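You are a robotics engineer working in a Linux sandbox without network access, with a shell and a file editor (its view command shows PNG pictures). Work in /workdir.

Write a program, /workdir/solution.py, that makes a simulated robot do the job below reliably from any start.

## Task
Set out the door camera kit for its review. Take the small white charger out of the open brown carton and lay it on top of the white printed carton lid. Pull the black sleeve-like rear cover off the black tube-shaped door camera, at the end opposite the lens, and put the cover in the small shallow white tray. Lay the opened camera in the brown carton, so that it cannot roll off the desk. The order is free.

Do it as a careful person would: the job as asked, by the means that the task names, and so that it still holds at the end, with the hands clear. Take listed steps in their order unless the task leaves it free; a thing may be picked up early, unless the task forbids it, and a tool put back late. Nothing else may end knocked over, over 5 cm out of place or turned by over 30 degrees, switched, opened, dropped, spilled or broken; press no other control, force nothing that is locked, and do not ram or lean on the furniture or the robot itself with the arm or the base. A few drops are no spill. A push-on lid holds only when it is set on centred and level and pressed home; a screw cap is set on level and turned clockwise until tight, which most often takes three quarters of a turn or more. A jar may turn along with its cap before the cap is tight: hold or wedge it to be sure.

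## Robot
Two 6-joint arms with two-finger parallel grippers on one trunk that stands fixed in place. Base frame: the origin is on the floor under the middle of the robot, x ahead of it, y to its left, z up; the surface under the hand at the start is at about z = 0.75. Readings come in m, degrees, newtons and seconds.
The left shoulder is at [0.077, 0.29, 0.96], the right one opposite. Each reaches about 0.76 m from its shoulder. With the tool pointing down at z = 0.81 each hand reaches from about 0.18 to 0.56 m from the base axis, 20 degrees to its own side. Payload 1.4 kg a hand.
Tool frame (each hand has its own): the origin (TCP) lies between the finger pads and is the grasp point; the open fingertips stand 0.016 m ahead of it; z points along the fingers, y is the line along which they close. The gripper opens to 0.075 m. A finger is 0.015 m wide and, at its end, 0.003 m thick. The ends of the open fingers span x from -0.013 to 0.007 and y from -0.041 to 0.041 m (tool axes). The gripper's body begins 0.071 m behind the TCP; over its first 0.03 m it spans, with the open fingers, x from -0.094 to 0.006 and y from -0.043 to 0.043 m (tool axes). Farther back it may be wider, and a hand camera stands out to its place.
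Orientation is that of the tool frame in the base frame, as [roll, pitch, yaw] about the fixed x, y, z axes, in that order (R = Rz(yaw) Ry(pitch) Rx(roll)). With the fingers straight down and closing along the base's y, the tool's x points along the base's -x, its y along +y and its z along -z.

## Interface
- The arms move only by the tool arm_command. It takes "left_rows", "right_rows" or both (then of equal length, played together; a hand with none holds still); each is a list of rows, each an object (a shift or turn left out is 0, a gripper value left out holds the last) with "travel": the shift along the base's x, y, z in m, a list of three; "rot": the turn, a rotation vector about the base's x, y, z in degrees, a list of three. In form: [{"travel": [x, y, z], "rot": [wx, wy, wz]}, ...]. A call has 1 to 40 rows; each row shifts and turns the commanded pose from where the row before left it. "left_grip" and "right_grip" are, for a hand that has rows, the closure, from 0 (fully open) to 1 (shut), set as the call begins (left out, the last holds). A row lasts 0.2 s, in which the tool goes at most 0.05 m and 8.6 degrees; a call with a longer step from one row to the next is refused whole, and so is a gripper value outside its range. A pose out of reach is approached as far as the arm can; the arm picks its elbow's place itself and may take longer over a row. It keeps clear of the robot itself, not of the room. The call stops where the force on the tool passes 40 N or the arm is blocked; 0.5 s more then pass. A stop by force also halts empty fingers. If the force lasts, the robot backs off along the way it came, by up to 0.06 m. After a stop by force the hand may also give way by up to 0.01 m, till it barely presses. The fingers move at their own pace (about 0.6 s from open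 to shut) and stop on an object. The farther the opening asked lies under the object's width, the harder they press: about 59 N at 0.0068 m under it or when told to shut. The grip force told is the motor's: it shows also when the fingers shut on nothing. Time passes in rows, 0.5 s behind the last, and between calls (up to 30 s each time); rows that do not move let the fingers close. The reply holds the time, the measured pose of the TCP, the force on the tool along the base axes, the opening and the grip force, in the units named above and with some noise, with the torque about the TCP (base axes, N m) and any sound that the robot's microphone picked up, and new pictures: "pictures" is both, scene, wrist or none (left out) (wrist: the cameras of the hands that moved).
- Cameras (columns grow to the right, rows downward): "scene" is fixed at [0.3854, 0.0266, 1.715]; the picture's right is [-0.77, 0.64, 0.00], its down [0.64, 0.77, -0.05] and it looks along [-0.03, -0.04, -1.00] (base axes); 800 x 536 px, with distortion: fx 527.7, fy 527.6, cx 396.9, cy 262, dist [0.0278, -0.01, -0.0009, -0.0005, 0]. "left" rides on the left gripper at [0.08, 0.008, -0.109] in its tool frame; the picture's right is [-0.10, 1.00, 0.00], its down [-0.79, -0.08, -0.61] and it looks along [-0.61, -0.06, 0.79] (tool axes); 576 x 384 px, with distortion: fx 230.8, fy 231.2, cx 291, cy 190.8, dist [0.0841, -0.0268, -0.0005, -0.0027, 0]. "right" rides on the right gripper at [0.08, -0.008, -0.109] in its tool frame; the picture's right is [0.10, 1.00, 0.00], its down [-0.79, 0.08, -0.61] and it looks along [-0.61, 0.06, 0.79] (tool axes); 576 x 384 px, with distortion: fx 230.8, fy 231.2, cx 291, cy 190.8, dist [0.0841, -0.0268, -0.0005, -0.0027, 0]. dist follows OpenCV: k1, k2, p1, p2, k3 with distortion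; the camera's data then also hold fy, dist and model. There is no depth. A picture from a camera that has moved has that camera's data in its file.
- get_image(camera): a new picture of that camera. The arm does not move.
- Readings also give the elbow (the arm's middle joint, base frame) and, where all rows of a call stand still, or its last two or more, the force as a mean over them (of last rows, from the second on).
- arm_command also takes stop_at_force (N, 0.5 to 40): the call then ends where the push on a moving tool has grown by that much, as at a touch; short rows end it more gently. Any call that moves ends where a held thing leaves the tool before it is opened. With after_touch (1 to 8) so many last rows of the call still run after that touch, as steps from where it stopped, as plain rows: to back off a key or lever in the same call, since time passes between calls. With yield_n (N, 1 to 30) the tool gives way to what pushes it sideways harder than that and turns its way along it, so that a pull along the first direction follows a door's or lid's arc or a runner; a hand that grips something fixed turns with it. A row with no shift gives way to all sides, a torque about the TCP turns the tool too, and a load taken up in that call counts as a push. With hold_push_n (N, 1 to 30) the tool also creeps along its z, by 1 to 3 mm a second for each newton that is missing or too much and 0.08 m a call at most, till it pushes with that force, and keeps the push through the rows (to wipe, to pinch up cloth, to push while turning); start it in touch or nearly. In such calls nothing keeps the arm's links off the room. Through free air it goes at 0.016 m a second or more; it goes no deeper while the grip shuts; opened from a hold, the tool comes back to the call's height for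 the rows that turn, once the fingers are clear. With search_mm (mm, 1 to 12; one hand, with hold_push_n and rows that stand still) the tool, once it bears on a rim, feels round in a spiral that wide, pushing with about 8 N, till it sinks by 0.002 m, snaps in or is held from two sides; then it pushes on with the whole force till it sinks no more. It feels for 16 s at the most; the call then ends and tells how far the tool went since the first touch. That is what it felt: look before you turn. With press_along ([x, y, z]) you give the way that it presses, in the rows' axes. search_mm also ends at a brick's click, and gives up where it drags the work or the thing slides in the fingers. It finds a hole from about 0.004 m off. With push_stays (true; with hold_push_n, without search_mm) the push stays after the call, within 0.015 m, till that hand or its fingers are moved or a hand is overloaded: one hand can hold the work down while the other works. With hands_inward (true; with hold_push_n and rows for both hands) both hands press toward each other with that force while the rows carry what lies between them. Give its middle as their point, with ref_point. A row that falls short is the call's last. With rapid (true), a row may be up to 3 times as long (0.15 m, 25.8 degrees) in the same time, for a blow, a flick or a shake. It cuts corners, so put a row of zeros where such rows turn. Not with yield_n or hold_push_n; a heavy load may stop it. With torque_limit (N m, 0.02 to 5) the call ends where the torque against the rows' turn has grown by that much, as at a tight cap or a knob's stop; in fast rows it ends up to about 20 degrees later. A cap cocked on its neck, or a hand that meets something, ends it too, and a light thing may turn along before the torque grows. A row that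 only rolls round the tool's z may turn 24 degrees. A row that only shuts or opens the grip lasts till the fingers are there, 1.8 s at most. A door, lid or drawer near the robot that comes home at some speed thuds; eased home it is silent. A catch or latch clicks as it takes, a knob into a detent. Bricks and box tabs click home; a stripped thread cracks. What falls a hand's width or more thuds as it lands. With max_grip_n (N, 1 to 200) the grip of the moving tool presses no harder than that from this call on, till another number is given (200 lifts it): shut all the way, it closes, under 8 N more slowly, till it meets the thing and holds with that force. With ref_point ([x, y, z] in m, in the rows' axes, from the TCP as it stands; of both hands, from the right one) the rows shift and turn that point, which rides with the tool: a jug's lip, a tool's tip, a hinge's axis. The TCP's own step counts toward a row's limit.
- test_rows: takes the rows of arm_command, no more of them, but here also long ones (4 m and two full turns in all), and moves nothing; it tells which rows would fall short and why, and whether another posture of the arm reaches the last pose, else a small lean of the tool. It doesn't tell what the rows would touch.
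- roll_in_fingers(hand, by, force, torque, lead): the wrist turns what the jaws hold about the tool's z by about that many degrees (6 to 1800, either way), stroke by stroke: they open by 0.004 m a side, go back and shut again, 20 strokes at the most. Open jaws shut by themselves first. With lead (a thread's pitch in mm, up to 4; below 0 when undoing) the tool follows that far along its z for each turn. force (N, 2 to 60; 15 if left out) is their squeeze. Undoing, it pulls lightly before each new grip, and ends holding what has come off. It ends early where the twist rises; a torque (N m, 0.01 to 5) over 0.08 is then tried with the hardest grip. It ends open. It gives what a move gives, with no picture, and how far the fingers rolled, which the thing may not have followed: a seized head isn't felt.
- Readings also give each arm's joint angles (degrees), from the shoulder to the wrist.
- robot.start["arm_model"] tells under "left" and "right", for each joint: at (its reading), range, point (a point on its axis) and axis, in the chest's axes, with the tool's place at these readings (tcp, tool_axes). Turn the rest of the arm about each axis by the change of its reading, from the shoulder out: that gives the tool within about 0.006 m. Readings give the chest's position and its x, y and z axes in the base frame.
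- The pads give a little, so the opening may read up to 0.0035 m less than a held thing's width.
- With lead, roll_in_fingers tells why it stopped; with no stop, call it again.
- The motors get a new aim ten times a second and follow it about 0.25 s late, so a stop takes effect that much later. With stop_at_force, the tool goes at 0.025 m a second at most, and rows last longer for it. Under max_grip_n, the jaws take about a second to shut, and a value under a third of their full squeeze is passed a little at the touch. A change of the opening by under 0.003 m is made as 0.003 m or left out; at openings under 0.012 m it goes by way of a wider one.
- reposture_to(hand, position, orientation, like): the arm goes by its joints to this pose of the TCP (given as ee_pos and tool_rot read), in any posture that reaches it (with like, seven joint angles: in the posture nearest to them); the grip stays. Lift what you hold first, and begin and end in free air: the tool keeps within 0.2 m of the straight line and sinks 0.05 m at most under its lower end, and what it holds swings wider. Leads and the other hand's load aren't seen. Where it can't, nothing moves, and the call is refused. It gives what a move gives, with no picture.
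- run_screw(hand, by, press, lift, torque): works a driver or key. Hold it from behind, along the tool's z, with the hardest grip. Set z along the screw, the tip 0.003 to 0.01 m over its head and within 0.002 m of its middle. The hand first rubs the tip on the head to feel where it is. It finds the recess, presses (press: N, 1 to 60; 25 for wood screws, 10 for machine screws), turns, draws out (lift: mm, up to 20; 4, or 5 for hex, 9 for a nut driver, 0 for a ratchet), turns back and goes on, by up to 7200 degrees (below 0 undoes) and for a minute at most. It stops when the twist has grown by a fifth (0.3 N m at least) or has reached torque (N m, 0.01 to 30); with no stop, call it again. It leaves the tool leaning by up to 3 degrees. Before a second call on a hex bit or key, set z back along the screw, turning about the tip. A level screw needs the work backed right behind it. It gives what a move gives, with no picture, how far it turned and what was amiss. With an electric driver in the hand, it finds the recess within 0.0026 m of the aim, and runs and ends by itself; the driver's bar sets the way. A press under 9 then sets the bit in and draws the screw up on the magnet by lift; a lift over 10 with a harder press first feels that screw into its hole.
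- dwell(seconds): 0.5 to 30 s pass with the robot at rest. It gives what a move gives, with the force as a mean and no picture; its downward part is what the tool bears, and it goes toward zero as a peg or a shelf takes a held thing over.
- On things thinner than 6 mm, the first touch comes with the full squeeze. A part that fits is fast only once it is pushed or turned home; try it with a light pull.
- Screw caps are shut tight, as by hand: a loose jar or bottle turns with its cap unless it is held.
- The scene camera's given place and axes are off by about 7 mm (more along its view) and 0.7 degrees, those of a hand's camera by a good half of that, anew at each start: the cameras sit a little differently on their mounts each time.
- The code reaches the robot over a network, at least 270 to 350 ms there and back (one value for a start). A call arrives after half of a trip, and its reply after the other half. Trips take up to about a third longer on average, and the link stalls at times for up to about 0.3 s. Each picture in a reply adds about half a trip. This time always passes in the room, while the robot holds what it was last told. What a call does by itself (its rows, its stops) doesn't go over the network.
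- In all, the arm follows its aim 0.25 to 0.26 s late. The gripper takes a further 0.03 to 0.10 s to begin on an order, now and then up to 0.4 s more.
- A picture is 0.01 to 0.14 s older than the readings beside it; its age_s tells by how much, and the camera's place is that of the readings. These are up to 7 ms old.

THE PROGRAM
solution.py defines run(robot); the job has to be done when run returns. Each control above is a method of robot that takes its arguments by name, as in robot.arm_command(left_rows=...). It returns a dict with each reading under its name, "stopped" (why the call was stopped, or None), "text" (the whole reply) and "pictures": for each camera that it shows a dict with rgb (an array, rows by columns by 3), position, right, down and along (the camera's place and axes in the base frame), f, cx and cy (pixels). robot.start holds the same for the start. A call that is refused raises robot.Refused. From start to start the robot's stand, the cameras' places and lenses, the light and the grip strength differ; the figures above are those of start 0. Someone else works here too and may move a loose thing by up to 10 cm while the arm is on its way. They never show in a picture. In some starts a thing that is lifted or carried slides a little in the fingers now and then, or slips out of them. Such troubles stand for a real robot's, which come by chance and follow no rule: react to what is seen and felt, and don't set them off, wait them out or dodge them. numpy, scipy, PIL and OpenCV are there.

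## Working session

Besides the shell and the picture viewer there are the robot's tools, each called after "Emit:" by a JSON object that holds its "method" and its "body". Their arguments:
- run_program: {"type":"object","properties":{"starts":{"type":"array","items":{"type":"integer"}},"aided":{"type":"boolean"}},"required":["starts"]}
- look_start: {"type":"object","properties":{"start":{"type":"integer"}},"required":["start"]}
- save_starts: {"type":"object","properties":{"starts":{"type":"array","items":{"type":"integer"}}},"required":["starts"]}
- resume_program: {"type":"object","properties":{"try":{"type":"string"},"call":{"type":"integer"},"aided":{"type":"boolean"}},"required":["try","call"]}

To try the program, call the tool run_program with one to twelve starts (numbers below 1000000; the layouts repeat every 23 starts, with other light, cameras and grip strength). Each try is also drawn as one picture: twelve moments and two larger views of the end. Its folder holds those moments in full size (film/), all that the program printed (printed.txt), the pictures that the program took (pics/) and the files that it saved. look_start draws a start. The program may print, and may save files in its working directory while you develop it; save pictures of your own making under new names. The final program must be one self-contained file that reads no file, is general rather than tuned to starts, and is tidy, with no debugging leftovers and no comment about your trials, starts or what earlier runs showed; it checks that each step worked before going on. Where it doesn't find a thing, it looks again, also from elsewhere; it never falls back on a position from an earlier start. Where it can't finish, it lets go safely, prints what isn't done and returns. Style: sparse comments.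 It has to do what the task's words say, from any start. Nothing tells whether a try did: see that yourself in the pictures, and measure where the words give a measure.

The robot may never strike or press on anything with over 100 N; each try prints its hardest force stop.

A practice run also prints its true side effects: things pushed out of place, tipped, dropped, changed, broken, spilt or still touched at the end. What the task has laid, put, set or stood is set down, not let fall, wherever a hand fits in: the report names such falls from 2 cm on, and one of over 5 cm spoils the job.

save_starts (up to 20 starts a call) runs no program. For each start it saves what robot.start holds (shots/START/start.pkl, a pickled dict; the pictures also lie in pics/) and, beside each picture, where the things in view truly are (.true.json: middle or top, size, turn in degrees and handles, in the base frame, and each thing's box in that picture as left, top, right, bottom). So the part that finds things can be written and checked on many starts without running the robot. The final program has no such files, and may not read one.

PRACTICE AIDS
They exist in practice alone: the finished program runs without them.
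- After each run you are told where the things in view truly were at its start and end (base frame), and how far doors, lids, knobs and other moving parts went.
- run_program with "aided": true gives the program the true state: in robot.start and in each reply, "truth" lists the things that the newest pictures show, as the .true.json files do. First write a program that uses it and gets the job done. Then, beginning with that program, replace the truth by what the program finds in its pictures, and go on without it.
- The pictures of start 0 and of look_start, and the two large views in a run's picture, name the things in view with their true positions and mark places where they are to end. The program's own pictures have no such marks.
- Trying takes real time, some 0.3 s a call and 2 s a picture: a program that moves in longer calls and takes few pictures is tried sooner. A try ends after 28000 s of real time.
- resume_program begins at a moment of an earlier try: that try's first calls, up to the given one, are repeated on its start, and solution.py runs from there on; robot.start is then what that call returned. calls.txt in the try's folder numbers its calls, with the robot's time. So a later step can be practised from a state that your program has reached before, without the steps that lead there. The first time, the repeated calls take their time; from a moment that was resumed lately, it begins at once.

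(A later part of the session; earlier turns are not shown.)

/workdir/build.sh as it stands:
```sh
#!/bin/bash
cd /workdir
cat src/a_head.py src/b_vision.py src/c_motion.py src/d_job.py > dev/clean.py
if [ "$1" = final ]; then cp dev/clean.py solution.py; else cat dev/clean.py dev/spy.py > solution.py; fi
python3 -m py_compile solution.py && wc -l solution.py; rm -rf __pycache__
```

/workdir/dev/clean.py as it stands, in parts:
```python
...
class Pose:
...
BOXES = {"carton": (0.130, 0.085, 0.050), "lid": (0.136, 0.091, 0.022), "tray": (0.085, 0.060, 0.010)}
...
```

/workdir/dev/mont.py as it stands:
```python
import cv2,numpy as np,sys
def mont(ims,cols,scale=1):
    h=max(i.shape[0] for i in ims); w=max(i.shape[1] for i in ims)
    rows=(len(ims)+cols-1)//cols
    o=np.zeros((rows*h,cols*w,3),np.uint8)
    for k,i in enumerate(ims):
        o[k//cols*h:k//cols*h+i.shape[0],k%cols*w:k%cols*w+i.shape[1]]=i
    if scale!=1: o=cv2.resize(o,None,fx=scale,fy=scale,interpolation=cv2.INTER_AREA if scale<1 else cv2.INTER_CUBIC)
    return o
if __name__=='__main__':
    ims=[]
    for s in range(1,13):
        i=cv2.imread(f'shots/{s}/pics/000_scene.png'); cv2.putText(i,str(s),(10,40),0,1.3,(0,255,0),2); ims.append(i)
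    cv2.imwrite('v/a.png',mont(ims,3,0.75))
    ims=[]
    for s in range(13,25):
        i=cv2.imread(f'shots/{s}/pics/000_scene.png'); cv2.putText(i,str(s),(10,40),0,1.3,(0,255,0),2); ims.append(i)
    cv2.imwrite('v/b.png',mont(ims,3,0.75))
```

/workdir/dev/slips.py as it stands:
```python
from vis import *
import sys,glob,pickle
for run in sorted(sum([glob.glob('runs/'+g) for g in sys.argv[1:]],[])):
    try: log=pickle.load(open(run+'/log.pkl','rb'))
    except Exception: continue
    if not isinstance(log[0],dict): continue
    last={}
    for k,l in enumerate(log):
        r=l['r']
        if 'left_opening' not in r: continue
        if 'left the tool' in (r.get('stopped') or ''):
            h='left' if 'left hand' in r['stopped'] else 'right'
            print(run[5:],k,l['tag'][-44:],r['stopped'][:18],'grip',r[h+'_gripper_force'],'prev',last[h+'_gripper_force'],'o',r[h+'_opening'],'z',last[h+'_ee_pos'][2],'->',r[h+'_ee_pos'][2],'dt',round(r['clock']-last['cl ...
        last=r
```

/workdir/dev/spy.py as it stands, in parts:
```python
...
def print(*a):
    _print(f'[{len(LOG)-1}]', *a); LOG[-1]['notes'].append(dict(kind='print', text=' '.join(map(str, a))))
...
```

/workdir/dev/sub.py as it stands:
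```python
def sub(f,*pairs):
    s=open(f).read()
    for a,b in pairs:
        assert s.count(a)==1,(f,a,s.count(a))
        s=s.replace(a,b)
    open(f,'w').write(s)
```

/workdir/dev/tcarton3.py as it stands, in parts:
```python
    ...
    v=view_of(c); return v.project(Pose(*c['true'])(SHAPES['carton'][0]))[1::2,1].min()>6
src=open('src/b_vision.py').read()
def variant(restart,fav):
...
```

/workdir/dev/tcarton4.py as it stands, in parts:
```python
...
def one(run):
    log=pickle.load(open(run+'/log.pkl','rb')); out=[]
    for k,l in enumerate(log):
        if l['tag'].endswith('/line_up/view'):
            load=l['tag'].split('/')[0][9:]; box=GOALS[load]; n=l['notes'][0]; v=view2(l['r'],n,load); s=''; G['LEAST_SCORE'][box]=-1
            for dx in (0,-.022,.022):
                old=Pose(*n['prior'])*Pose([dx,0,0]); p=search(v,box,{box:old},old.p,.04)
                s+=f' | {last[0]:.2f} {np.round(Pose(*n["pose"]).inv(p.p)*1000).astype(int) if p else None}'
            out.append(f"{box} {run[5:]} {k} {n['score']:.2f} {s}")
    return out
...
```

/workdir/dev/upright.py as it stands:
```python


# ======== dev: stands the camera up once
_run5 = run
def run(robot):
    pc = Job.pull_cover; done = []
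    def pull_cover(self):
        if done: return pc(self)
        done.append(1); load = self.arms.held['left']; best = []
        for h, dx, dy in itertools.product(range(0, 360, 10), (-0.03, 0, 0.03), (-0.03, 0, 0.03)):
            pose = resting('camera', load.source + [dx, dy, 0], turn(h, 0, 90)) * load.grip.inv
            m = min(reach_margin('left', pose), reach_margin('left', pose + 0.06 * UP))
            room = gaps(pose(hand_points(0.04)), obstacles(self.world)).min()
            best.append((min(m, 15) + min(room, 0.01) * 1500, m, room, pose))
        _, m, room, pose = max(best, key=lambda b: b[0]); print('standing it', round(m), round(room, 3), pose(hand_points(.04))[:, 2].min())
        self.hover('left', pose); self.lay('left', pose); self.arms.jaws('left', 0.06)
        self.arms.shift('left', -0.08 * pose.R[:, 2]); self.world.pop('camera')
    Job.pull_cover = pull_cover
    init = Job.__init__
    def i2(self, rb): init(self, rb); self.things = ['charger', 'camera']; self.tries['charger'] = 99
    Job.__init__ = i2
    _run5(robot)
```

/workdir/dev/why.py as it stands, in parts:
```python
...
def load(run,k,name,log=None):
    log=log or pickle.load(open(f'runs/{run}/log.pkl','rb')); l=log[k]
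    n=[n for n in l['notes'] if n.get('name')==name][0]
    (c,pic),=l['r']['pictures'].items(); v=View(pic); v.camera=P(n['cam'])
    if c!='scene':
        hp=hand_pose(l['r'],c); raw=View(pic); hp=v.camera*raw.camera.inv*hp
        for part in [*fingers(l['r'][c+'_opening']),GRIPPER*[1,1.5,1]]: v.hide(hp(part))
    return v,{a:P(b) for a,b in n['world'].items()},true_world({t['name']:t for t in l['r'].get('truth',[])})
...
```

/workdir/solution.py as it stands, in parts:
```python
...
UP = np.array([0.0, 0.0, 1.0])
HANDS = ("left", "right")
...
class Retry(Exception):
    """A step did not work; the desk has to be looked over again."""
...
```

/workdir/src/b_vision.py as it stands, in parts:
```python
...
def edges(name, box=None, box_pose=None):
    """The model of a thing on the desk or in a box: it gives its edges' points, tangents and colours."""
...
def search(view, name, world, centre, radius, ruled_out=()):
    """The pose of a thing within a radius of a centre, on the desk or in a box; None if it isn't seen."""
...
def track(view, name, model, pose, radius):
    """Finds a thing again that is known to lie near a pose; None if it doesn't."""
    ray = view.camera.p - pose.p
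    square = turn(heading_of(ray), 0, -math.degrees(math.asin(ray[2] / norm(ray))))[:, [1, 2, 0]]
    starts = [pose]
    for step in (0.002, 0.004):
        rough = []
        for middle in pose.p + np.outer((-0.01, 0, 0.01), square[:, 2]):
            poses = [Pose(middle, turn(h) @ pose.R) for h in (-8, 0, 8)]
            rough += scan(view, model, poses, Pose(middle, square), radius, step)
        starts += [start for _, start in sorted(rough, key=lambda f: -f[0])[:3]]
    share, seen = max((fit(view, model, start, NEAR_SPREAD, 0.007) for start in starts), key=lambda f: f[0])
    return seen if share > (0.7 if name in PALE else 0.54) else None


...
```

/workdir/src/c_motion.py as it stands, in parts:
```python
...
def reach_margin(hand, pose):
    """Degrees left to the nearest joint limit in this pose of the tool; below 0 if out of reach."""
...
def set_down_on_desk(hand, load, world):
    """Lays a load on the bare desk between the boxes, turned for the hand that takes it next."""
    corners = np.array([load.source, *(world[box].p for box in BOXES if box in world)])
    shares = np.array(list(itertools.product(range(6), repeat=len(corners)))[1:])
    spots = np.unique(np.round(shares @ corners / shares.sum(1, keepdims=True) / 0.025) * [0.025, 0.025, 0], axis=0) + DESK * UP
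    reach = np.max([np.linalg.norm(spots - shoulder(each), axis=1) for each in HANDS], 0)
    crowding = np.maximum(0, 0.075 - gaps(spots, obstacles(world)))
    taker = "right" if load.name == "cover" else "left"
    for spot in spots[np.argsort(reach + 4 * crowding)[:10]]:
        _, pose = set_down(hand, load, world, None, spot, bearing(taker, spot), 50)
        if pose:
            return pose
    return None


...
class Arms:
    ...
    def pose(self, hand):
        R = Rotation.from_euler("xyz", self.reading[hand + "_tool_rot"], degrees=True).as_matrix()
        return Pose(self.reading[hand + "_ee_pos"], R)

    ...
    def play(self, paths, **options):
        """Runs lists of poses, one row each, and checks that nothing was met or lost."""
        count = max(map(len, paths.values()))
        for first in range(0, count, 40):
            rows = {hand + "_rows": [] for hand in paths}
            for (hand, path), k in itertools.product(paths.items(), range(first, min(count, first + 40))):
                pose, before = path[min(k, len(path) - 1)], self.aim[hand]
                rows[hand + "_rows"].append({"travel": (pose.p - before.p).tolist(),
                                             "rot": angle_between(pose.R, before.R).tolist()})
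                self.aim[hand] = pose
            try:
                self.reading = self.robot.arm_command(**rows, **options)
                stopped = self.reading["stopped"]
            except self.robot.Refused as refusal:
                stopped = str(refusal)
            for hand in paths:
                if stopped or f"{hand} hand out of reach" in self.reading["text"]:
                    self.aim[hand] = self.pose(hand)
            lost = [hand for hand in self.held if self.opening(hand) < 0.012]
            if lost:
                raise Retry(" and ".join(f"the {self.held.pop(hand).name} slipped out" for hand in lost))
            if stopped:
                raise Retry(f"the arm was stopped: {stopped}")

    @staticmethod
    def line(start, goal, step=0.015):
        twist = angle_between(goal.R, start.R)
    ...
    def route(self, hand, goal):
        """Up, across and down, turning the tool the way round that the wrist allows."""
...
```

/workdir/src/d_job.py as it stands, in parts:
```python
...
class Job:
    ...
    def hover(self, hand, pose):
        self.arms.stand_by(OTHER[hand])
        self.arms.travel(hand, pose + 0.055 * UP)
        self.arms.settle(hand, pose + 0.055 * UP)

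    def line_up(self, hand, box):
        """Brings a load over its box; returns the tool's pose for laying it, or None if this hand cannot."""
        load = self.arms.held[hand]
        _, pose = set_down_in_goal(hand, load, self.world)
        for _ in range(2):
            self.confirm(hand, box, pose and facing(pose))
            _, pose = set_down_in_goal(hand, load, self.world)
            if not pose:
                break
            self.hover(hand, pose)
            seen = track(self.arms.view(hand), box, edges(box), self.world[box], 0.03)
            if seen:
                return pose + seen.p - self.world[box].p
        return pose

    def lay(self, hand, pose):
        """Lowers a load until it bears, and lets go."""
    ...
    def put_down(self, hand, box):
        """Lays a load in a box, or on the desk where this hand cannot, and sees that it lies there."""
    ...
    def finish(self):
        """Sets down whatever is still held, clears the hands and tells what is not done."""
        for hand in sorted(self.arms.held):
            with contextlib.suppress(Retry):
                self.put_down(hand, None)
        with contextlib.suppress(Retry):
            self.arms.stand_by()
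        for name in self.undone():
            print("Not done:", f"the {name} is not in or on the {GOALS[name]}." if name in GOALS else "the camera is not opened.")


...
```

```bash
cd /workdir && export OMP_NUM_THREADS=1; python3 - <<'EOF'
import sys; sys.path.insert(0,'dev')
from sub import sub
sub('src/b_vision.py',('''    starts = [pose]
''','''    starts = [pose * Pose([x, 0, 0]) for x in (np.linspace(-0.032, 0.032, 9) if name in BOXES else [0])]
'''))
sub('dev/tcarton4.py',('''p=search(v,box,{box:old},old.p,.04)
''','''rec=[]; f0=G['fit']
                def f(*a): x=f0(*a); rec.append(x); return x
                G['fit']=f; track(v,box,edges(box),old,.03); G['fit']=f0; last[0],p=max(rec,key=lambda x:x[0])
'''))
EOF
python3 dev/tcarton4.py
```

```text
carton 013_start15 114 0.72  | 0.72 [0 0 0] | 0.72 [0 0 0] | 0.72 [0 0 0]
carton 013_start17 56 0.80  | 0.80 [0 0 0] | 0.80 [0 0 0] | 0.80 [0 0 0]
carton 013_start18 55 0.80  | 0.80 [0 0 0] | 0.60 [8 0 0] | 0.69 [20  0  0]
carton 013_start20 56 0.71  | 0.72 [-1  0  0] | 0.71 [-1  0  0] | 0.71 [-1  0  0]
carton 013_start21 51 0.79  | 0.78 [-1  0  0] | 0.58 [-18   0   0] | 0.64 [31  0  0]
carton 013_start22 56 0.78  | 0.78 [0 0 0] | 0.63 [-11  -1   4] | 0.59 [30  0  1]
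carton 017_start23 54 0.77  | 0.77 [1 0 0] | 0.76 [1 0 0] | 0.75 [1 0 0]
carton 017_start25 55 0.65  | 0.67 [-13   0   0] | 0.60 [-10   5 -13] | 0.79 [-13   0   0]
carton 017_start26 56 0.76  | 0.74 [0 0 0] | 0.74 [0 0 0] | 0.73 [0 0 0]
carton 017_start27 56 0.78  | 0.79 [-1  0  0] | 0.78 [-1  0  0] | 0.77 [-1  0  0]
carton 019_start32 60 0.80  | 0.81 [0 0 0] | 0.80 [0 0 0] | 0.80 [0 0 0]
carton 019_start33 66 0.37  | 0.29 [31 12 14] | 0.26 [ 2 -4 31] | 0.30 [35  1  7]
carton 019_start33 73 0.79  | 0.80 [-1  0  0] | 0.78 [-1  0 -1] | 0.79 [-1  0 -1]
carton 019_start34 76 0.59  | 0.79 [31  0  0] | 0.49 [0 0 0] | 0.80 [31  0  0]
carton 019_start35 72 0.74  | 0.73 [0 0 0] | 0.52 [-19   6   3] | 0.62 [28  0  0]
lid 013_start15 17 0.95  | 0.95 [0 0 0] | 0.95 [0 0 0] | 0.95 [0 0 0]
lid 013_start17 18 0.85  | 0.85 [0 0 0] | 0.84 [0 0 0] | 0.86 [0 0 0]
lid 013_start18 17 0.85  | 0.86 [0 0 0] | 0.84 [0 0 0] | 0.86 [0 0 0]
lid 013_start20 17 0.94  | 0.95 [0 0 0] | 0.94 [0 0 0] | 0.95 [0 0 0]
lid 013_start21 16 0.88  | 0.88 [0 0 0] | 0.88 [0 0 0] | 0.90 [0 0 0]
lid 013_start22 16 0.90  | 0.91 [0 0 0] | 0.90 [0 0 0] | 0.91 [0 0 0]
lid 017_start23 17 0.91  | 0.91 [0 0 0] | 0.90 [0 0 0] | 0.92 [0 0 0]
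lid 017_start25 17 0.90  | 0.90 [0 0 0] | 0.90 [0 0 0] | 0.90 [0 0 0]
lid 017_start26 19 0.87  | 0.87 [0 0 0] | 0.75 [-7  1  2] | 0.88 [0 0 0]
lid 017_start27 19 0.85  | 0.87 [0 0 0] | 0.85 [0 0 0] | 0.87 [0 0 0]
lid 019_start32 19 0.86  | 0.86 [0 0 0] | 0.79 [-3  0  0] | 0.88 [0 0 0]
lid 019_start33 19 0.27  | 0.27 [0 0 0] | 0.25 [-14   0  -1] | 0.34 [39 14  6]
lid 019_start33 26 0.89  | 0.90 [0 0 0] | 0.88 [0 0 0] | 0.90 [0 0 0]
lid 019_start34 33 0.91  | 0.92 [0 0 0] | 0.91 [0 0 0] | 0.93 [0 0 0]
lid 019_start35 24 0.30  | 0.30 [0 0 0] | 0.31 [-25   0  -4] | 0.39 [64  1 -4]
lid 019_start35 31 0.91  | 0.91 [0 0 0] | 0.90 [0 0 0] | 0.91 [0 0 0]
tray 013_start15 128 0.93  | 0.93 [0 0 0] | 0.93 [0 0 0] | 0.93 [0 0 0]
tray 013_start17 69 0.93  | 0.93 [0 0 0] | 0.93 [0 0 0] | 0.93 [0 0 0]
tray 013_start18 69 0.95  | 0.95 [0 0 0] | 0.95 [0 0 0] | 0.95 [0 0 0]
tray 013_start20 70 0.99  | 0.99 [0 0 0] | 1.00 [0 0 0] | 1.00 [0 0 0]
tray 013_start21 64 0.94  | 0.94 [0 0 0] | 0.94 [0 0 0] | 0.94 [0 0 0]
tray 013_start22 71 0.89  | 0.89 [0 0 0] | 0.89 [0 0 0] | 0.89 [0 0 0]
tray 017_start23 68 0.89  | 0.89 [0 0 0] | 0.90 [0 0 0] | 0.89 [0 0 0]
tray 017_start25 69 0.93  | 0.93 [0 0 0] | 0.89 [-3  0  0] | 0.93 [0 0 0]
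tray 017_start26 69 0.97  | 0.97 [0 0 0] | 0.98 [0 0 0] | 0.97 [0 0 0]
tray 017_start27 70 0.89  | 0.89 [0 0 0] | 0.89 [0 0 0] | 0.88 [0 0 0]
tray 019_start32 77 0.87  | 0.87 [0 0 0] | 0.86 [-1  0  0] | 0.86 [-1  0  1]
tray 019_start33 89 0.96  | 0.96 [0 0 0] | 0.97 [0 0 0] | 0.97 [0 0 0]
tray 019_start34 90 0.90  | 0.90 [0 0 0] | 0.90 [0 0 0] | 0.52 [10 -4 12]
tray 019_start35 86 0.95  | 0.49 [-53   3  20] | 0.46 [-59   3  21] | 0.74 [-29   2  14]
```

```bash
cd /workdir && export OMP_NUM_THREADS=1; sed -i 's/np.linspace(-0.032, 0.032, 9) if name in BOXES else \[0\]/np.arange(-0.032, 0.033, 0.004) if name == "carton" else [0]/' src/b_vision.py && python3 dev/tcarton4.py | grep carton; ./build.sh; cat dev/upright.py >> solution.py
```

```text
carton 013_start15 114 0.72  | 0.72 [0 0 0] | 0.72 [0 0 0] | 0.72 [0 0 0]
carton 013_start17 56 0.80  | 0.80 [0 0 0] | 0.80 [0 0 0] | 0.80 [0 0 0]
carton 013_start18 55 0.80  | 0.80 [0 0 0] | 0.62 [  4   3 -16] | 0.69 [20  0  0]
carton 013_start20 56 0.71  | 0.72 [-1  0  0] | 0.71 [-1  0  0] | 0.71 [-1  0  0]
carton 013_start21 51 0.79  | 0.78 [-1  0  0] | 0.58 [-18   0   0] | 0.64 [31  0  0]
carton 013_start22 56 0.78  | 0.78 [0 0 0] | 0.63 [-11  -1   4] | 0.59 [30  0  1]
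carton 017_start23 54 0.77  | 0.77 [1 0 0] | 0.76 [1 0 0] | 0.76 [1 0 0]
carton 017_start25 55 0.65  | 0.67 [-13   0   0] | 0.60 [-10   5 -13] | 0.79 [-13   0   0]
carton 017_start26 56 0.76  | 0.74 [0 0 0] | 0.74 [0 0 0] | 0.74 [0 0 0]
carton 017_start27 56 0.78  | 0.79 [-1  0  0] | 0.78 [-1  0  0] | 0.78 [-1  0  0]
carton 019_start32 60 0.80  | 0.81 [0 0 0] | 0.80 [0 0 0] | 0.80 [0 0 0]
carton 019_start33 66 0.37  | 0.29 [31 13 13] | 0.26 [ 2 -4 31] | 0.30 [35  1  7]
carton 019_start33 73 0.79  | 0.80 [-1  0  0] | 0.79 [-1  0 -1] | 0.79 [-1  0 -1]
carton 019_start34 76 0.59  | 0.79 [31  0  0] | 0.49 [0 0 0] | 0.80 [31  0  0]
carton 019_start35 72 0.74  | 0.73 [0 0 0] | 0.52 [-19   6   3] | 0.62 [28  0  0]
1258 solution.py
```

Emit:
{"method": "run_program", "body": {"starts": [36,37], "aided": true}}

```text
start 36: the program ran to its end; ended at 840 s after 285 calls; force stops 0; side effects: none; picture: runs/020_start36/film.png
truly, at the start (base frame, m): usb charger middle [0.575, 0.217, 0.779], turned -135.0 degrees; carton lid middle [0.325, 0.0, 0.761], turned -135.0 degrees; door camera middle [0.503, 0.088, 0.767], turned 131.0 degrees; camera carton middle [0.586, 0.206, 0.775], turned -135.0 degrees; camera antenna middle [0.477, 0.08, 0.757], turned to 0.9 degrees (shut 0.0, open 90.0); focus ring middle [0.48, 0.066, 0.765], turned to 60.0 degrees (shut 0.0, open 120.0); fisheye lens middle [0.472, 0.059, 0.765], turned -19.0 degrees; rear cover middle [0.521, 0.105, 0.769], turned 131.0 degrees; parts tray middle [0.622, -0.028, 0.755], turned -135.0 degrees
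truly, at the end (base frame, m): usb charger middle [0.575, 0.217, 0.779], turned -135.0 degrees; carton lid middle [0.325, 0.0, 0.761], turned -135.0 degrees; door camera middle [0.496, 0.017, 0.767], turned 56.0 degrees; camera carton middle [0.586, 0.206, 0.775], turned -135.0 degrees; power bank button middle [0.312, -0.431, 0.773], slid to -0.0 (shut 0.0, open 0.002); mains switch middle [0.336, -0.625, 0.795], turned to -11.0 degrees (shut -11.0, open 11.0); power bank middle [0.329, -0.408, 0.761], turned -65.0 degrees; pen middle [0.177, -0.658, 0.755], turned -115.0 degrees; stubby screwdriver middle [0.226, -0.75, 0.766], turned -25.0 degrees; usb stick middle [0.318, -0.813, 0.754], turned -105.0 degrees; back leaf middle [0.604, -0.484, 0.81], turned to 28.0 degrees (shut 0.0, open 28.0); caution sign middle [0.604, -0.454, 0.81], turned 179.0 degrees
truly, parts that move: camera antenna turns from 0 (shut) to 90 (open) degrees: 0.9 at the start, 0.2 to 1.2 on the way, 0.9 at the end; focus ring turns from 0 (shut) to 120 (open) degrees: 60 at the start, 58 to 60.1 on the way, 58 at the end; power bank button slides from 0 (shut) to 2 (open) mm: -0 at the start, -0 to -0 on the way, -0 at the end; back leaf turns from 0 (shut) to 28 (open) degrees: 28 at the start, 28 to 28 on the way, 28 at the end; left mouse button turns from 0 (shut) to 2 (open) degrees: -0 at the start, -0 to -0 on the way, -0 at the end; scroll wheel turns from 0 (shut) to 360 (open) degrees: -0 at the start, -0 to -0 on the way, -0 at the end; right mouse button turns from 0 (shut) to 2 (open) degrees: -0 at the start, -0 to -0 on the way, -0 at the end; right arrow key slides from 0 (shut) to 2 (open) mm: -0 at the start, -0 to -0 on the way, -0 at the end
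[12] standing it 19 0.011 0.7539147369136506
[13] Looking again: the arm was stopped: row 1 steps farther than a row can; nothing moved.
[63] Looking again: the opened camera slipped out.
[100] Looking again: the opened camera slipped out.
[136] Looking again: the opened camera slipped out.
[174] Looking again: the opened camera slipped out.
[282] Looking again: the opened camera slipped out.
[284] Not done: the charger is not in or on the lid.
[284] Not done: the opened camera is not in or on the carton.
calls 285 cpu 239

start 37: the program ran to its end; ended at 1053 s after 331 calls; force stops 0; side effects: none; picture: runs/020_start37/film.png
truly, at the start (base frame, m): usb charger middle [0.539, 0.182, 0.779], turned -135.0 degrees; carton lid middle [0.29, -0.035, 0.761], turned -135.0 degrees; door camera middle [0.467, 0.052, 0.767], turned 131.0 degrees; camera carton middle [0.551, 0.171, 0.775], turned -135.0 degrees; fisheye lens middle [0.437, 0.023, 0.765], turned -19.0 degrees; focus ring middle [0.444, 0.03, 0.765], turned to 60.0 degrees (shut 0.0, open 120.0); camera antenna middle [0.441, 0.045, 0.757], turned to 0.9 degrees (shut 0.0, open 90.0); rear cover middle [0.485, 0.069, 0.769], turned 131.0 degrees; parts tray middle [0.587, -0.064, 0.755], turned -135.0 degrees; power bank middle [0.294, -0.443, 0.761], turned -65.0 degrees
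truly, at the end (base frame, m): usb charger middle [0.539, 0.182, 0.779], turned -135.0 degrees; carton lid middle [0.29, -0.035, 0.761], turned -135.0 degrees; door camera middle [0.466, -0.014, 0.767], turned 49.0 degrees; camera carton middle [0.551, 0.171, 0.775], turned -135.0 degrees; power bank button middle [0.277, -0.467, 0.773], slid to -0.0 (shut 0.0, open 0.002); power bank middle [0.294, -0.443, 0.761], turned -65.0 degrees; mains switch middle [0.301, -0.66, 0.795], turned to -11.0 degrees (shut -11.0, open 11.0); pen middle [0.141, -0.693, 0.755], turned -115.0 degrees; stubby screwdriver middle [0.191, -0.785, 0.766], turned -25.0 degrees; back leaf middle [0.568, -0.519, 0.81], turned to 28.0 degrees (shut 0.0, open 28.0); caution sign middle [0.569, -0.489, 0.81], turned 179.0 degrees; usb stick middle [0.283, -0.849, 0.754], turned -105.0 degrees
truly, parts that move: focus ring turns from 0 (shut) to 120 (open) degrees: 60 at the start, 57.7 to 60 on the way, 57.7 at the end; camera antenna turns from 0 (shut) to 90 (open) degrees: 0.9 at the start, 0.2 to 1.2 on the way, 1 at the end; power bank button slides from 0 (shut) to 2 (open) mm: -0 at the start, -0 to -0 on the way, -0 at the end; back leaf turns from 0 (shut) to 28 (open) degrees: 28 at the start, 28 to 28 on the way, 28 at the end; left mouse button turns from 0 (shut) to 2 (open) degrees: -0 at the start, -0 to -0 on the way, -0 at the end; right arrow key slides from 0 (shut) to 2 (open) mm: -0 at the start, -0 to -0 on the way, -0 at the end; right mouse button turns from 0 (shut) to 2 (open) degrees: -0 at the start, -0 to -0 on the way, -0 at the end; down arrow key slides from 0 (shut) to 2 (open) mm: -0 at the start, -0 to -0 on the way, -0 at the end
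[12] standing it 20 0.028 0.7546997380464675
[13] Looking again: the arm was stopped: row 1 steps farther than a row can; nothing moved.
[212] Looking again: the hands cannot get at the opened camera.
[299] Looking again: the hands cannot get at the opened camera.
[330] Not done: the charger is not in or on the lid.
[330] Not done: the opened camera is not in or on the carton.
calls 331 cpu 353
```

```bash
cd /workdir; python3 dev/lv.py 020_start37 10 18 -v | cut -c1-250; python3 dev/slips.py '020*'; python3 dev/scores.py '020*' | sed 's/np.float64//g'; python3 - <<'EOF'
import pickle,numpy as np
log=pickle.load(open('/workdir/runs/020_start37/log.pkl','rb'))
for k in (12,13,14): print(k,log[k]['r']['left_ee_pos'],log[k]['r']['left_tool_rot'],log[k]['r']['left_joint angles'],log[k]['aim']['left'], np.linalg.det(log[k]['aim']['left'][1]))
EOF
```

```text
10 pick:camera/sink/settle  l[0.456 0.037 0.779] lag[ 1 -2  6] o52.9 F[0 1 1]  
11 pick:camera/sink/settle  l[0.456 0.038 0.767] lag[ 2 -3  6] o52.9 F[ 0 -1  3]  
12 pick:camera/grip  l[0.455 0.039 0.766] lag[ 0 -2  6] o24.1 F[-1  0  3] !!standing it 20 0.028 0.7546997380464675  
13 pull_cover/travel  l[0.412 0.095 0.888] lag[-78  20 -15] o24.1 F[-5  3 -2] !!Looking again: the arm was stopped: row 1 steps farther than a row can; nothing moved.  left hand out of reach, approached as far as the arm can: row 24 (row 24: joint 4 
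14 pull_cover/pull_cover/take_cover/travel  l[ 0.461 -0.036  0.853] lag[-3  1  3] o23.9 F[0 0 1]  
15 pull_cover/pull_cover/take_cover/settle  l[ 0.462 -0.036  0.847] lag[-5  2  0] o23.9 F[-3  1  2]  
16 pull_cover/pull_cover/take_cover/travel  r[ 0.439 -0.144  0.87 ] lag[ 2 -2  4] o64.0 F[0 0 2]  
17 pull_cover/pull_cover/take_cover/settle  r[ 0.438 -0.143  0.864] lag[ 2 -2  3] o64.0 F[ 1 -1  2]  
020_start36 63 camera/line_up/confirm/inspect:carton/travel stopped in row 14  grip 42.8 prev 54.9 o 0.0 z 0.7745 -> 0.8658 dt 4.7 
020_start36 100 camera/line_up/confirm/inspect:carton/travel stopped in row 6 ( grip 41.9 prev 54.2 o 0.0 z 0.7705 -> 0.8303 dt 2.6 
020_start36 136 camera/line_up/confirm/inspect:carton/travel stopped in row 6 ( grip 39.3 prev 54.9 o 0.0 z 0.7713 -> 0.8237 dt 2.9 
020_start36 174 camera/line_up/confirm/inspect:carton/travel stopped in row 6 ( grip 40.6 prev 54.7 o 0.0 z 0.7705 -> 0.8302 dt 3.1 
020_start36 282 camera/line_up/confirm/inspect:carton/travel stopped in row 7 ( grip 42.2 prev 55.2 o 0.0 z 0.7735 -> 0.8436 dt 3.3 
('fit', 'camera', 'H') 2 true low 0.84(020_36:4) 0.84(020_37:4) med 0.84 || false 
('fit', 'camera', 'S') 2 true low 0.8(020_37:2) 0.81(020_36:2) med 0.81 || false 
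('fit', 'carton', 'H') 19 true low 0.69(020_37:168) 0.69(020_37:280) 0.7(020_37:141) 0.7(020_37:27) med 0.71 || false 
('fit', 'carton', 'S') 30 true low 0.73(020_37:129) 0.73(020_37:181) 0.73(020_37:52) 0.73(020_37:79) med 0.75 || false 
('fit', 'charger', 'S') 28 true low 0.94(020_36:2) 0.95(020_37:2) 1.0(020_36:102) 1.0(020_36:125) med 1.0 || false 
('fit', 'cover', 'H') 2 true low 0.89(020_37:50) 0.91(020_36:50) med 0.91 || false 
('fit', 'lid', 'S') 30 true low 0.92(020_36:102) 0.92(020_36:125) 0.92(020_36:138) 0.92(020_36:162) med 0.95 || false 
('fit', 'opened camera', 'H') 49 true low 0.77(020_37:103) 0.77(020_37:183) 0.77(020_37:297) 0.77(020_37:305) med 0.79 || false 
('fit', 'opened camera', 'S') 26 true low 0.65(020_36:65) 0.69(020_36:176) 0.73(020_36:284) 0.74(020_36:102) med 0.78 || false 
('fit', 'tray', 'H') 4 true low 0.82(020_36:50) 0.82(020_37:50) 0.91(020_37:40) 0.92(020_36:38) med 0.91 || false 
('fit', 'tray', 'S') 56 true low 0.71(020_37:105) 0.71(020_37:129) 0.71(020_37:154) 0.71(020_37:181) med 0.72 || false 
('track', 'camera', 'H') 4 true low 0.71(020_37:7) 0.74(020_36:7) 0.78(020_36:9) 0.79(020_37:9) med 0.78 || false 
('track', 'cover*', 'H') 4 true low 0.82(020_37:18) 0.85(020_36:20) 0.87(020_37:20) 0.9(020_36:18) med 0.87 || false 
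('track', 'opened camera', 'H') 44 true low 0.65(020_37:219) 0.66(020_37:159) 0.66(020_37:186) 0.66(020_37:246) med 0.72 || false 
('track', 'tray', 'H') 2 true low 0.88(020_37:43) 0.9(020_36:41) med 0.9 || false 
12 [0.4546, 0.0392, 0.7665] [179.8, 30.1, -134.6] [39.0, 54.5, 0.0, 74.4, 48.2, 120.0, 83.7] (array([0.45446768, 0.04126114, 0.76069465]), array([[-0.60613135, -0.71710362,  0.34404532],
       [-0.61496486,  0.69686116,  0.36905656],
       [-0.50440362,  0.01212097, -0.86338292]])) 1.0000000000000029
13 [0.4123, 0.095, 0.8881] [179.7, -9.0, 148.5] [30.5, 55.1, 0.0, 46.9, 87.0, 90.4, -1.0] (array([0.48994657, 0.07497909, 0.90282398]), array([[ 0.21198675,  0.94534624,  0.24775414],
       [ 0.61929378, -0.32606198,  0.71425402],
       [ 0.75600055,  0.00202021, -0.65456786]])) 1.0000000000000009
14 [0.4609, -0.0365, 0.8528] [157.4, 35.4, 66.2] [35.8, 37.0, 0.0, 91.5, 18.6, 63.6, -62.8] (array([ 0.46404795, -0.03715556,  0.84993981]), array([[ 0.32647854,  0.93660783,  0.12719094],
       [ 0.73150587, -0.16514923, -0.66153223],
       [-0.59859078,  0.309017  , -0.73905181]])) 0.9999999999999983
```

```bash
cd /workdir && python3 - <<'EOF'
import sys; sys.path.insert(0,'dev')
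from sub import sub
sub('src/c_motion.py',
('''            for hand in paths:
                if stopped or f"{hand} hand out of reach" in self.reading["text"]:
                    self.aim[hand] = self.pose(hand)
''','''            short = [hand for hand in paths if stopped or f"{hand} hand out of reach" in self.reading["text"]]
            self.aim.update({hand: self.pose(hand) for hand in short})
'''),
('''                raise Retry(f"the arm was stopped: {stopped}")
''','''                raise Retry(f"the arm was stopped: {stopped}")
            if short:
                return
'''),
('[np.argsort(reach + 4 * crowding)[:10]]','[np.argsort(reach + 4 * crowding)[:25]]'))
sub('src/d_job.py',
('''            self.hover(hand, pose)
        self.lay(hand, pose)
''','''            self.tries[load.name] += 2
            self.hover(hand, pose)
        self.lay(hand, pose)
'''),
('''        for hand in sorted(self.arms.held):
            with contextlib.suppress(Retry):
                self.put_down(hand, None)
''','''        for hand in HANDS * 3:
            if hand in self.arms.held:
                with contextlib.suppress(Retry):
                    self.put_down(hand, None)
'''))
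sub('dev/upright.py',
("m = min(reach_margin('left', pose), reach_margin('left', pose + 0.06 * UP))","m = reach_margin('left', pose)\n            if m > 5: m = min(reach_margin('left', q) for q in self.arms.route('left', pose + 0.055 * UP)[::2] + [pose])"),
("; self.tries['charger'] = 99",""))
EOF
./build.sh; cat dev/upright.py >> solution.py
```

```text
1261 solution.py
```

Emit:
{"method": "run_program", "body": {"starts": [38,39], "aided": true}}

```text
start 38: the program ran to its end; ended at 224 s after 81 calls; force stops 0; side effects: none; picture: runs/021_start38/film.png
truly, at the start (base frame, m): usb charger middle [0.575, 0.217, 0.779], turned -135.0 degrees; carton lid middle [0.325, 0.0, 0.761], turned -135.0 degrees; door camera middle [0.503, 0.088, 0.767], turned 131.0 degrees; camera carton middle [0.586, 0.206, 0.775], turned -135.0 degrees; fisheye lens middle [0.472, 0.059, 0.765], turned -19.0 degrees; focus ring middle [0.479, 0.066, 0.765], turned to 60.0 degrees (shut 0.0, open 120.0); camera antenna middle [0.477, 0.08, 0.757], turned to 0.9 degrees (shut 0.0, open 90.0); rear cover middle [0.52, 0.105, 0.769], turned 131.0 degrees; parts tray middle [0.622, -0.028, 0.755], turned -135.0 degrees; power bank middle [0.329, -0.408, 0.761], turned -65.0 degrees; power bank button middle [0.312, -0.431, 0.773], slid to -0.0 (shut 0.0, open 0.002)
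truly, at the end (base frame, m): usb charger middle [0.319, -0.01, 0.783], turned 151.0 degrees; carton lid middle [0.326, -0.001, 0.761], turned -135.0 degrees; door camera middle [0.596, 0.208, 0.769], turned 133.0 degrees; camera carton middle [0.585, 0.207, 0.775], turned -135.0 degrees; power bank button middle [0.312, -0.431, 0.773], slid to -0.0 (shut 0.0, open 0.002); mains switch middle [0.337, -0.625, 0.795], turned to -11.0 degrees (shut -11.0, open 11.0); power bank middle [0.329, -0.408, 0.761], turned -65.0 degrees; pen middle [0.177, -0.658, 0.755], turned -115.0 degrees; stubby screwdriver middle [0.226, -0.749, 0.766], turned -25.0 degrees; usb stick middle [0.318, -0.813, 0.754], turned -105.0 degrees; back leaf middle [0.604, -0.484, 0.81], turned to 28.0 degrees (shut 0.0, open 28.0); caution sign middle [0.604, -0.454, 0.81], turned 179.0 degrees
truly, parts that move: focus ring turns from 0 (shut) to 120 (open) degrees: 60 at the start, 60 to 60.1 on the way, 60 at the end; camera antenna turns from 0 (shut) to 90 (open) degrees: 0.9 at the start, 0.9 to 1.6 on the way, 0.9 at the end; power bank button slides from 0 (shut) to 2 (open) mm: -0 at the start, -0 to -0 on the way, -0 at the end; back leaf turns from 0 (shut) to 28 (open) degrees: 28 at the start, 28 to 28 on the way, 28 at the end; mains switch turns from -11 (shut) to 11 (open) degrees: -11 at the start, -11 to -11 on the way, -11 at the end; left mouse button turns from 0 (shut) to 2 (open) degrees: -0 at the start, -0 to -0 on the way, -0 at the end; scroll wheel turns from 0 (shut) to 360 (open) degrees: -0 at the start, -0 to -0 on the way, -0 at the end; right mouse button turns from 0 (shut) to 2 (open) degrees: -0 at the start, -0 to -0 on the way, -0 at the end
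[39] standing it 4 0.006 0.7545871733837826
[41] Looking again: the left hand did not get where it was sent.
calls 82 cpu 51

start 39: the program ran to its end; ended at 609 s after 212 calls; force stops 0; side effects: none; picture: runs/021_start39/film.png
truly, at the start (base frame, m): usb charger middle [0.539, 0.182, 0.779], turned -135.0 degrees; carton lid middle [0.29, -0.035, 0.761], turned -135.0 degrees; door camera middle [0.467, 0.052, 0.767], turned 131.0 degrees; camera carton middle [0.551, 0.171, 0.775], turned -135.0 degrees; fisheye lens middle [0.437, 0.023, 0.765], turned -19.0 degrees; focus ring middle [0.444, 0.03, 0.765], turned to 60.0 degrees (shut 0.0, open 120.0); camera antenna middle [0.441, 0.045, 0.757], turned to 0.9 degrees (shut 0.0, open 90.0); rear cover middle [0.485, 0.069, 0.769], turned 131.0 degrees; parts tray middle [0.587, -0.064, 0.755], turned -135.0 degrees; power bank middle [0.294, -0.443, 0.761], turned -65.0 degrees
truly, at the end (base frame, m): usb charger middle [0.291, -0.034, 0.783], turned 136.0 degrees; carton lid middle [0.291, -0.038, 0.761], turned -135.0 degrees; door camera middle [0.567, 0.167, 0.769], turned 127.0 degrees; camera carton middle [0.548, 0.172, 0.775], turned -136.0 degrees; power bank button middle [0.277, -0.466, 0.773], slid to -0.0 (shut 0.0, open 0.002); power bank middle [0.294, -0.443, 0.761], turned -65.0 degrees; mains switch middle [0.301, -0.66, 0.795], turned to -11.0 degrees (shut -11.0, open 11.0); pen middle [0.142, -0.693, 0.755], turned -115.0 degrees; stubby screwdriver middle [0.191, -0.785, 0.766], turned -25.0 degrees; back leaf middle [0.568, -0.519, 0.81], turned to 28.0 degrees (shut 0.0, open 28.0); caution sign middle [0.569, -0.489, 0.81], turned 179.0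 degrees; usb stick middle [0.283, -0.848, 0.754], turned -105.0 degrees
truly, parts that move: focus ring turns from 0 (shut) to 120 (open) degrees: 60 at the start, 59.8 to 60.1 on the way, 59.8 at the end; camera antenna turns from 0 (shut) to 90 (open) degrees: 0.9 at the start, 0.7 to 0.9 on the way, 0.9 at the end; mains switch turns from -11 (shut) to 11 (open) degrees: -11 at the start, -11 to -11 on the way, -11 at the end; back leaf turns from 0 (shut) to 28 (open) degrees: 28 at the start, 28 to 28 on the way, 28 at the end; power bank button slides from 0 (shut) to 2 (open) mm: -0 at the start, -0 to -0 on the way, -0 at the end; left mouse button turns from 0 (shut) to 2 (open) degrees: -0 at the start, -0 to -0 on the way, -0 at the end; scroll wheel turns from 0 (shut) to 360 (open) degrees: -0 at the start, -0 to -0 on the way, -0 at the end; right mouse button turns from 0 (shut) to 2 (open) degrees: -0 at the start, -0 to -0 on the way, -0 at the end
[37] standing it -2 0.015 0.743574745132332
[39] Looking again: the left hand did not get where it was sent.
[82] Looking again: the cover is not where it was thought to be.
[91] Looking again: the cover does not lie under the hand as expected.
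[95] Looking again: the cover is not where it was thought to be.
[108] Looking again: the cover does not lie under the hand as expected.
[119] Looking again: the hands cannot get at the cover.
[123] Looking again: the cover is not where it was thought to be.
[136] Looking again: the cover does not lie under the hand as expected.
[149] Looking again: the cover does not lie under the hand as expected.
[166] Looking again: the fingers did not get round the cover.
[173] Looking again: the cover does not lie under the hand as expected.
[180] Looking again: the cover does not lie under the hand as expected.
[195] Looking again: the fingers did not get round the cover.
[210] Looking again: the fingers did not get round the cover.
[212] Not done: the cover is not in or on the tray.
calls 213 cpu 74
```

```bash
cd /workdir; python3 dev/lv.py 021_start39 64 110 -v | cut -c1-250 | grep -v 'inspect:.*travel'
```

```text
64 pd:cover/line_up/confirm/inspect:tray/stand_by  l[0.237 0.503 0.976] lag[-3  3 -4] o35.8 F[ 2  0 -1]  
66 pd:cover/line_up/confirm/inspect:tray/view  |tray 0.93 d[-5 -4 -2] h-0  
67 pd:cover/line_up/travel  r[ 0.586 -0.068  0.842] lag[ 2  1 10] o30.1 F[-1  1  1]  
68 pd:cover/line_up/settle  r[ 0.583 -0.068  0.828] lag[0 1 6] o30.1 F[-9 -3  2]  
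69 pd:cover/line_up/view  |tray 0.89 d[-1 -3 -4] h-0  
70 pd:cover/lay/settle  r[ 0.586 -0.067  0.828] lag[-1 -1  4] o30.1 F[-9 -3  1]  
71 pd:cover/lay/settle  r[ 0.588 -0.065  0.804] lag[1 0 9] o30.1 F[5 1 2]  
72 pd:cover/lay/settle  r[ 0.587 -0.066  0.785] lag[2 1 9] o30.1 F[1 0 2]  
73 pd:cover/lay/settle  r[ 0.583 -0.067  0.768] lag[-2  0  6] o30.1 F[-4 -2  2]  
74 pd:cover/lay/settle  r[ 0.589 -0.066  0.767] lag[0 0 8] o30.1 F[-2 -2  1]  
75 pd:cover/lay/settle  r[ 0.593 -0.064  0.767] lag[ 6  2 15] o30.1 F[-2  0  3]  
76 pd:cover/lay/release  r[ 0.591 -0.065  0.765] lag[ 5  2 14] o42.2 F[ 0 -1  2]  
78 pd:cover/confirm/inspect:cover/view  |tray 0.86 d[-6 -5 -1] h0 |cover 0.58 d[-24 -12  1] h95 |cover 0.67 d[ 86 -110 -15] h-8  
80 pd:cover/confirm/inspect:cover/view  |cover 0.59 d[ 47 -120 -17] h-43 |cover 0.90 d[ 0 0 -8] h-1  
82 pd:cover/confirm/inspect:cover/view  |tray 0.87 d[-5 -7 0] h0 |cover 0.50 d[ 2 -3 -6] h-1 |cover 0.52 d[ 89 -110 -16] h-16 !!Looking again: the cover is not where it was thought to be.  
83 survey/stand_by  r[ 0.237 -0.5    0.982] lag[-3  0  2] o42.2 F[-2  2 -2]  
84 survey/view  |carton 0.75 d[9 0 0] h-0 |lid 0.89 d[11 6 0] h-1 |tray 0.74 [ 0.6   -0.057  0.75 ] |charge 0.00 |onlid 1.00 d[21 7 0] h178 |opened 0.78 [0.572 0.168 0.769] |cover 0.61 [ 0.266 -0.433  0.768]  
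86 pick:cover/plan_grasp/confirm/inspect:cover/view  |cover 0.57 [ 0.245 -0.44   0.777] |cover 0.57 [ 0.244 -0.44   0.777]  
88 pick:cover/plan_grasp/confirm/inspect:cover/view  |cover 0.61 [ 0.242 -0.45   0.779] |cover 0.61 [ 0.242 -0.45   0.779]  
89 pick:cover/travel  r[ 0.242 -0.446  0.844] lag[ 1 -1  4] o60.2 F[ 0 -1  2]  
90 pick:cover/settle  r[ 0.241 -0.445  0.84 ] lag[ 1 -1  5] o60.2 F[0 0 3]  
91 pick:cover/follow/view  |cover 0.54 [ 0.256 -0.445  0.755] !!Looking again: the cover does not lie under the hand as expected.  
92 survey/stand_by  r[ 0.24  -0.499  0.982] lag[0 1 2] o60.2 F[-2  2 -3]  
93 survey/view  |carton 0.75 d[9 0 0] h-0 |lid 0.89 d[11 6 0] h-1 |tray 0.74 [ 0.6   -0.057  0.75 ] |charge 0.00 |onlid 1.00 d[21 7 0] h178 |opened 0.76 [0.58  0.175 0.769] |cover 0.67 [ 0.269 -0.433  0.765]  
95 pick:cover/plan_grasp/confirm/inspect:cover/view  |cover 0.65 [ 0.249 -0.437  0.777] |cover 0.34 [ 0.256 -0.451  0.75 ] !!Looking again: the cover is not where it was thought to be.  
96 survey/stand_by  r[ 0.238 -0.499  0.98 ] lag[-2  1  0] o60.2 F[ 0  3 -1]  
97 survey/view  |carton 0.75 d[9 0 0] h-0 |lid 0.89 d[11 6 0] h-1 |tray 0.74 [ 0.6   -0.057  0.75 ] |charge 0.00 |onlid 1.00 d[21 7 0] h178 |opened 0.77 [0.572 0.168 0.769] |cover 0.57 [ 0.628 -0.175  0.765]  
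99 pick:cover/plan_grasp/confirm/inspect:cover/view  |cover 0.64 d[ 40 -121 -15] h3 |cover 0.70 d[ 42 -118 -21] h-3  
100 pick:cover/plan_grasp/confirm/inspect:cover/stand_by  r[ 0.239 -0.501  0.98 ] lag[-1 -1  0] o60.2 F[ 1  0 -1]  
102 pick:cover/plan_grasp/confirm/inspect:cover/view  |cover 0.57 d[ 55 -128 -10] h15 |cover 0.59 d[ 55 -128 -10] h16  
103 pick:cover/plan_grasp/confirm/inspect:cover/stand_by  l[0.236 0.503 0.98 ] lag[-4  3  0] o35.8 F[-2 -3 -2]  
105 pick:cover/plan_grasp/confirm/inspect:cover/view  |cover 0.66 d[ 37 -121 -19] h10  
106 pick:cover/travel  r[ 0.621 -0.193  0.82 ] lag[ 3  2 11] o60.2 F[0 0 2]  
107 pick:cover/settle  r[ 0.616 -0.195  0.805] lag[1 2 7] o60.2 F[-12   0   1]  
108 pick:cover/follow/view  |cover 0.55 d[ 50 -111 -27] h-3 !!Looking again: the cover does not lie under the hand as expected.  
109 survey/stand_by  r[ 0.241 -0.501  0.98 ] lag[ 1 -1  0] o60.2 F[ 1  2 -1]  
```

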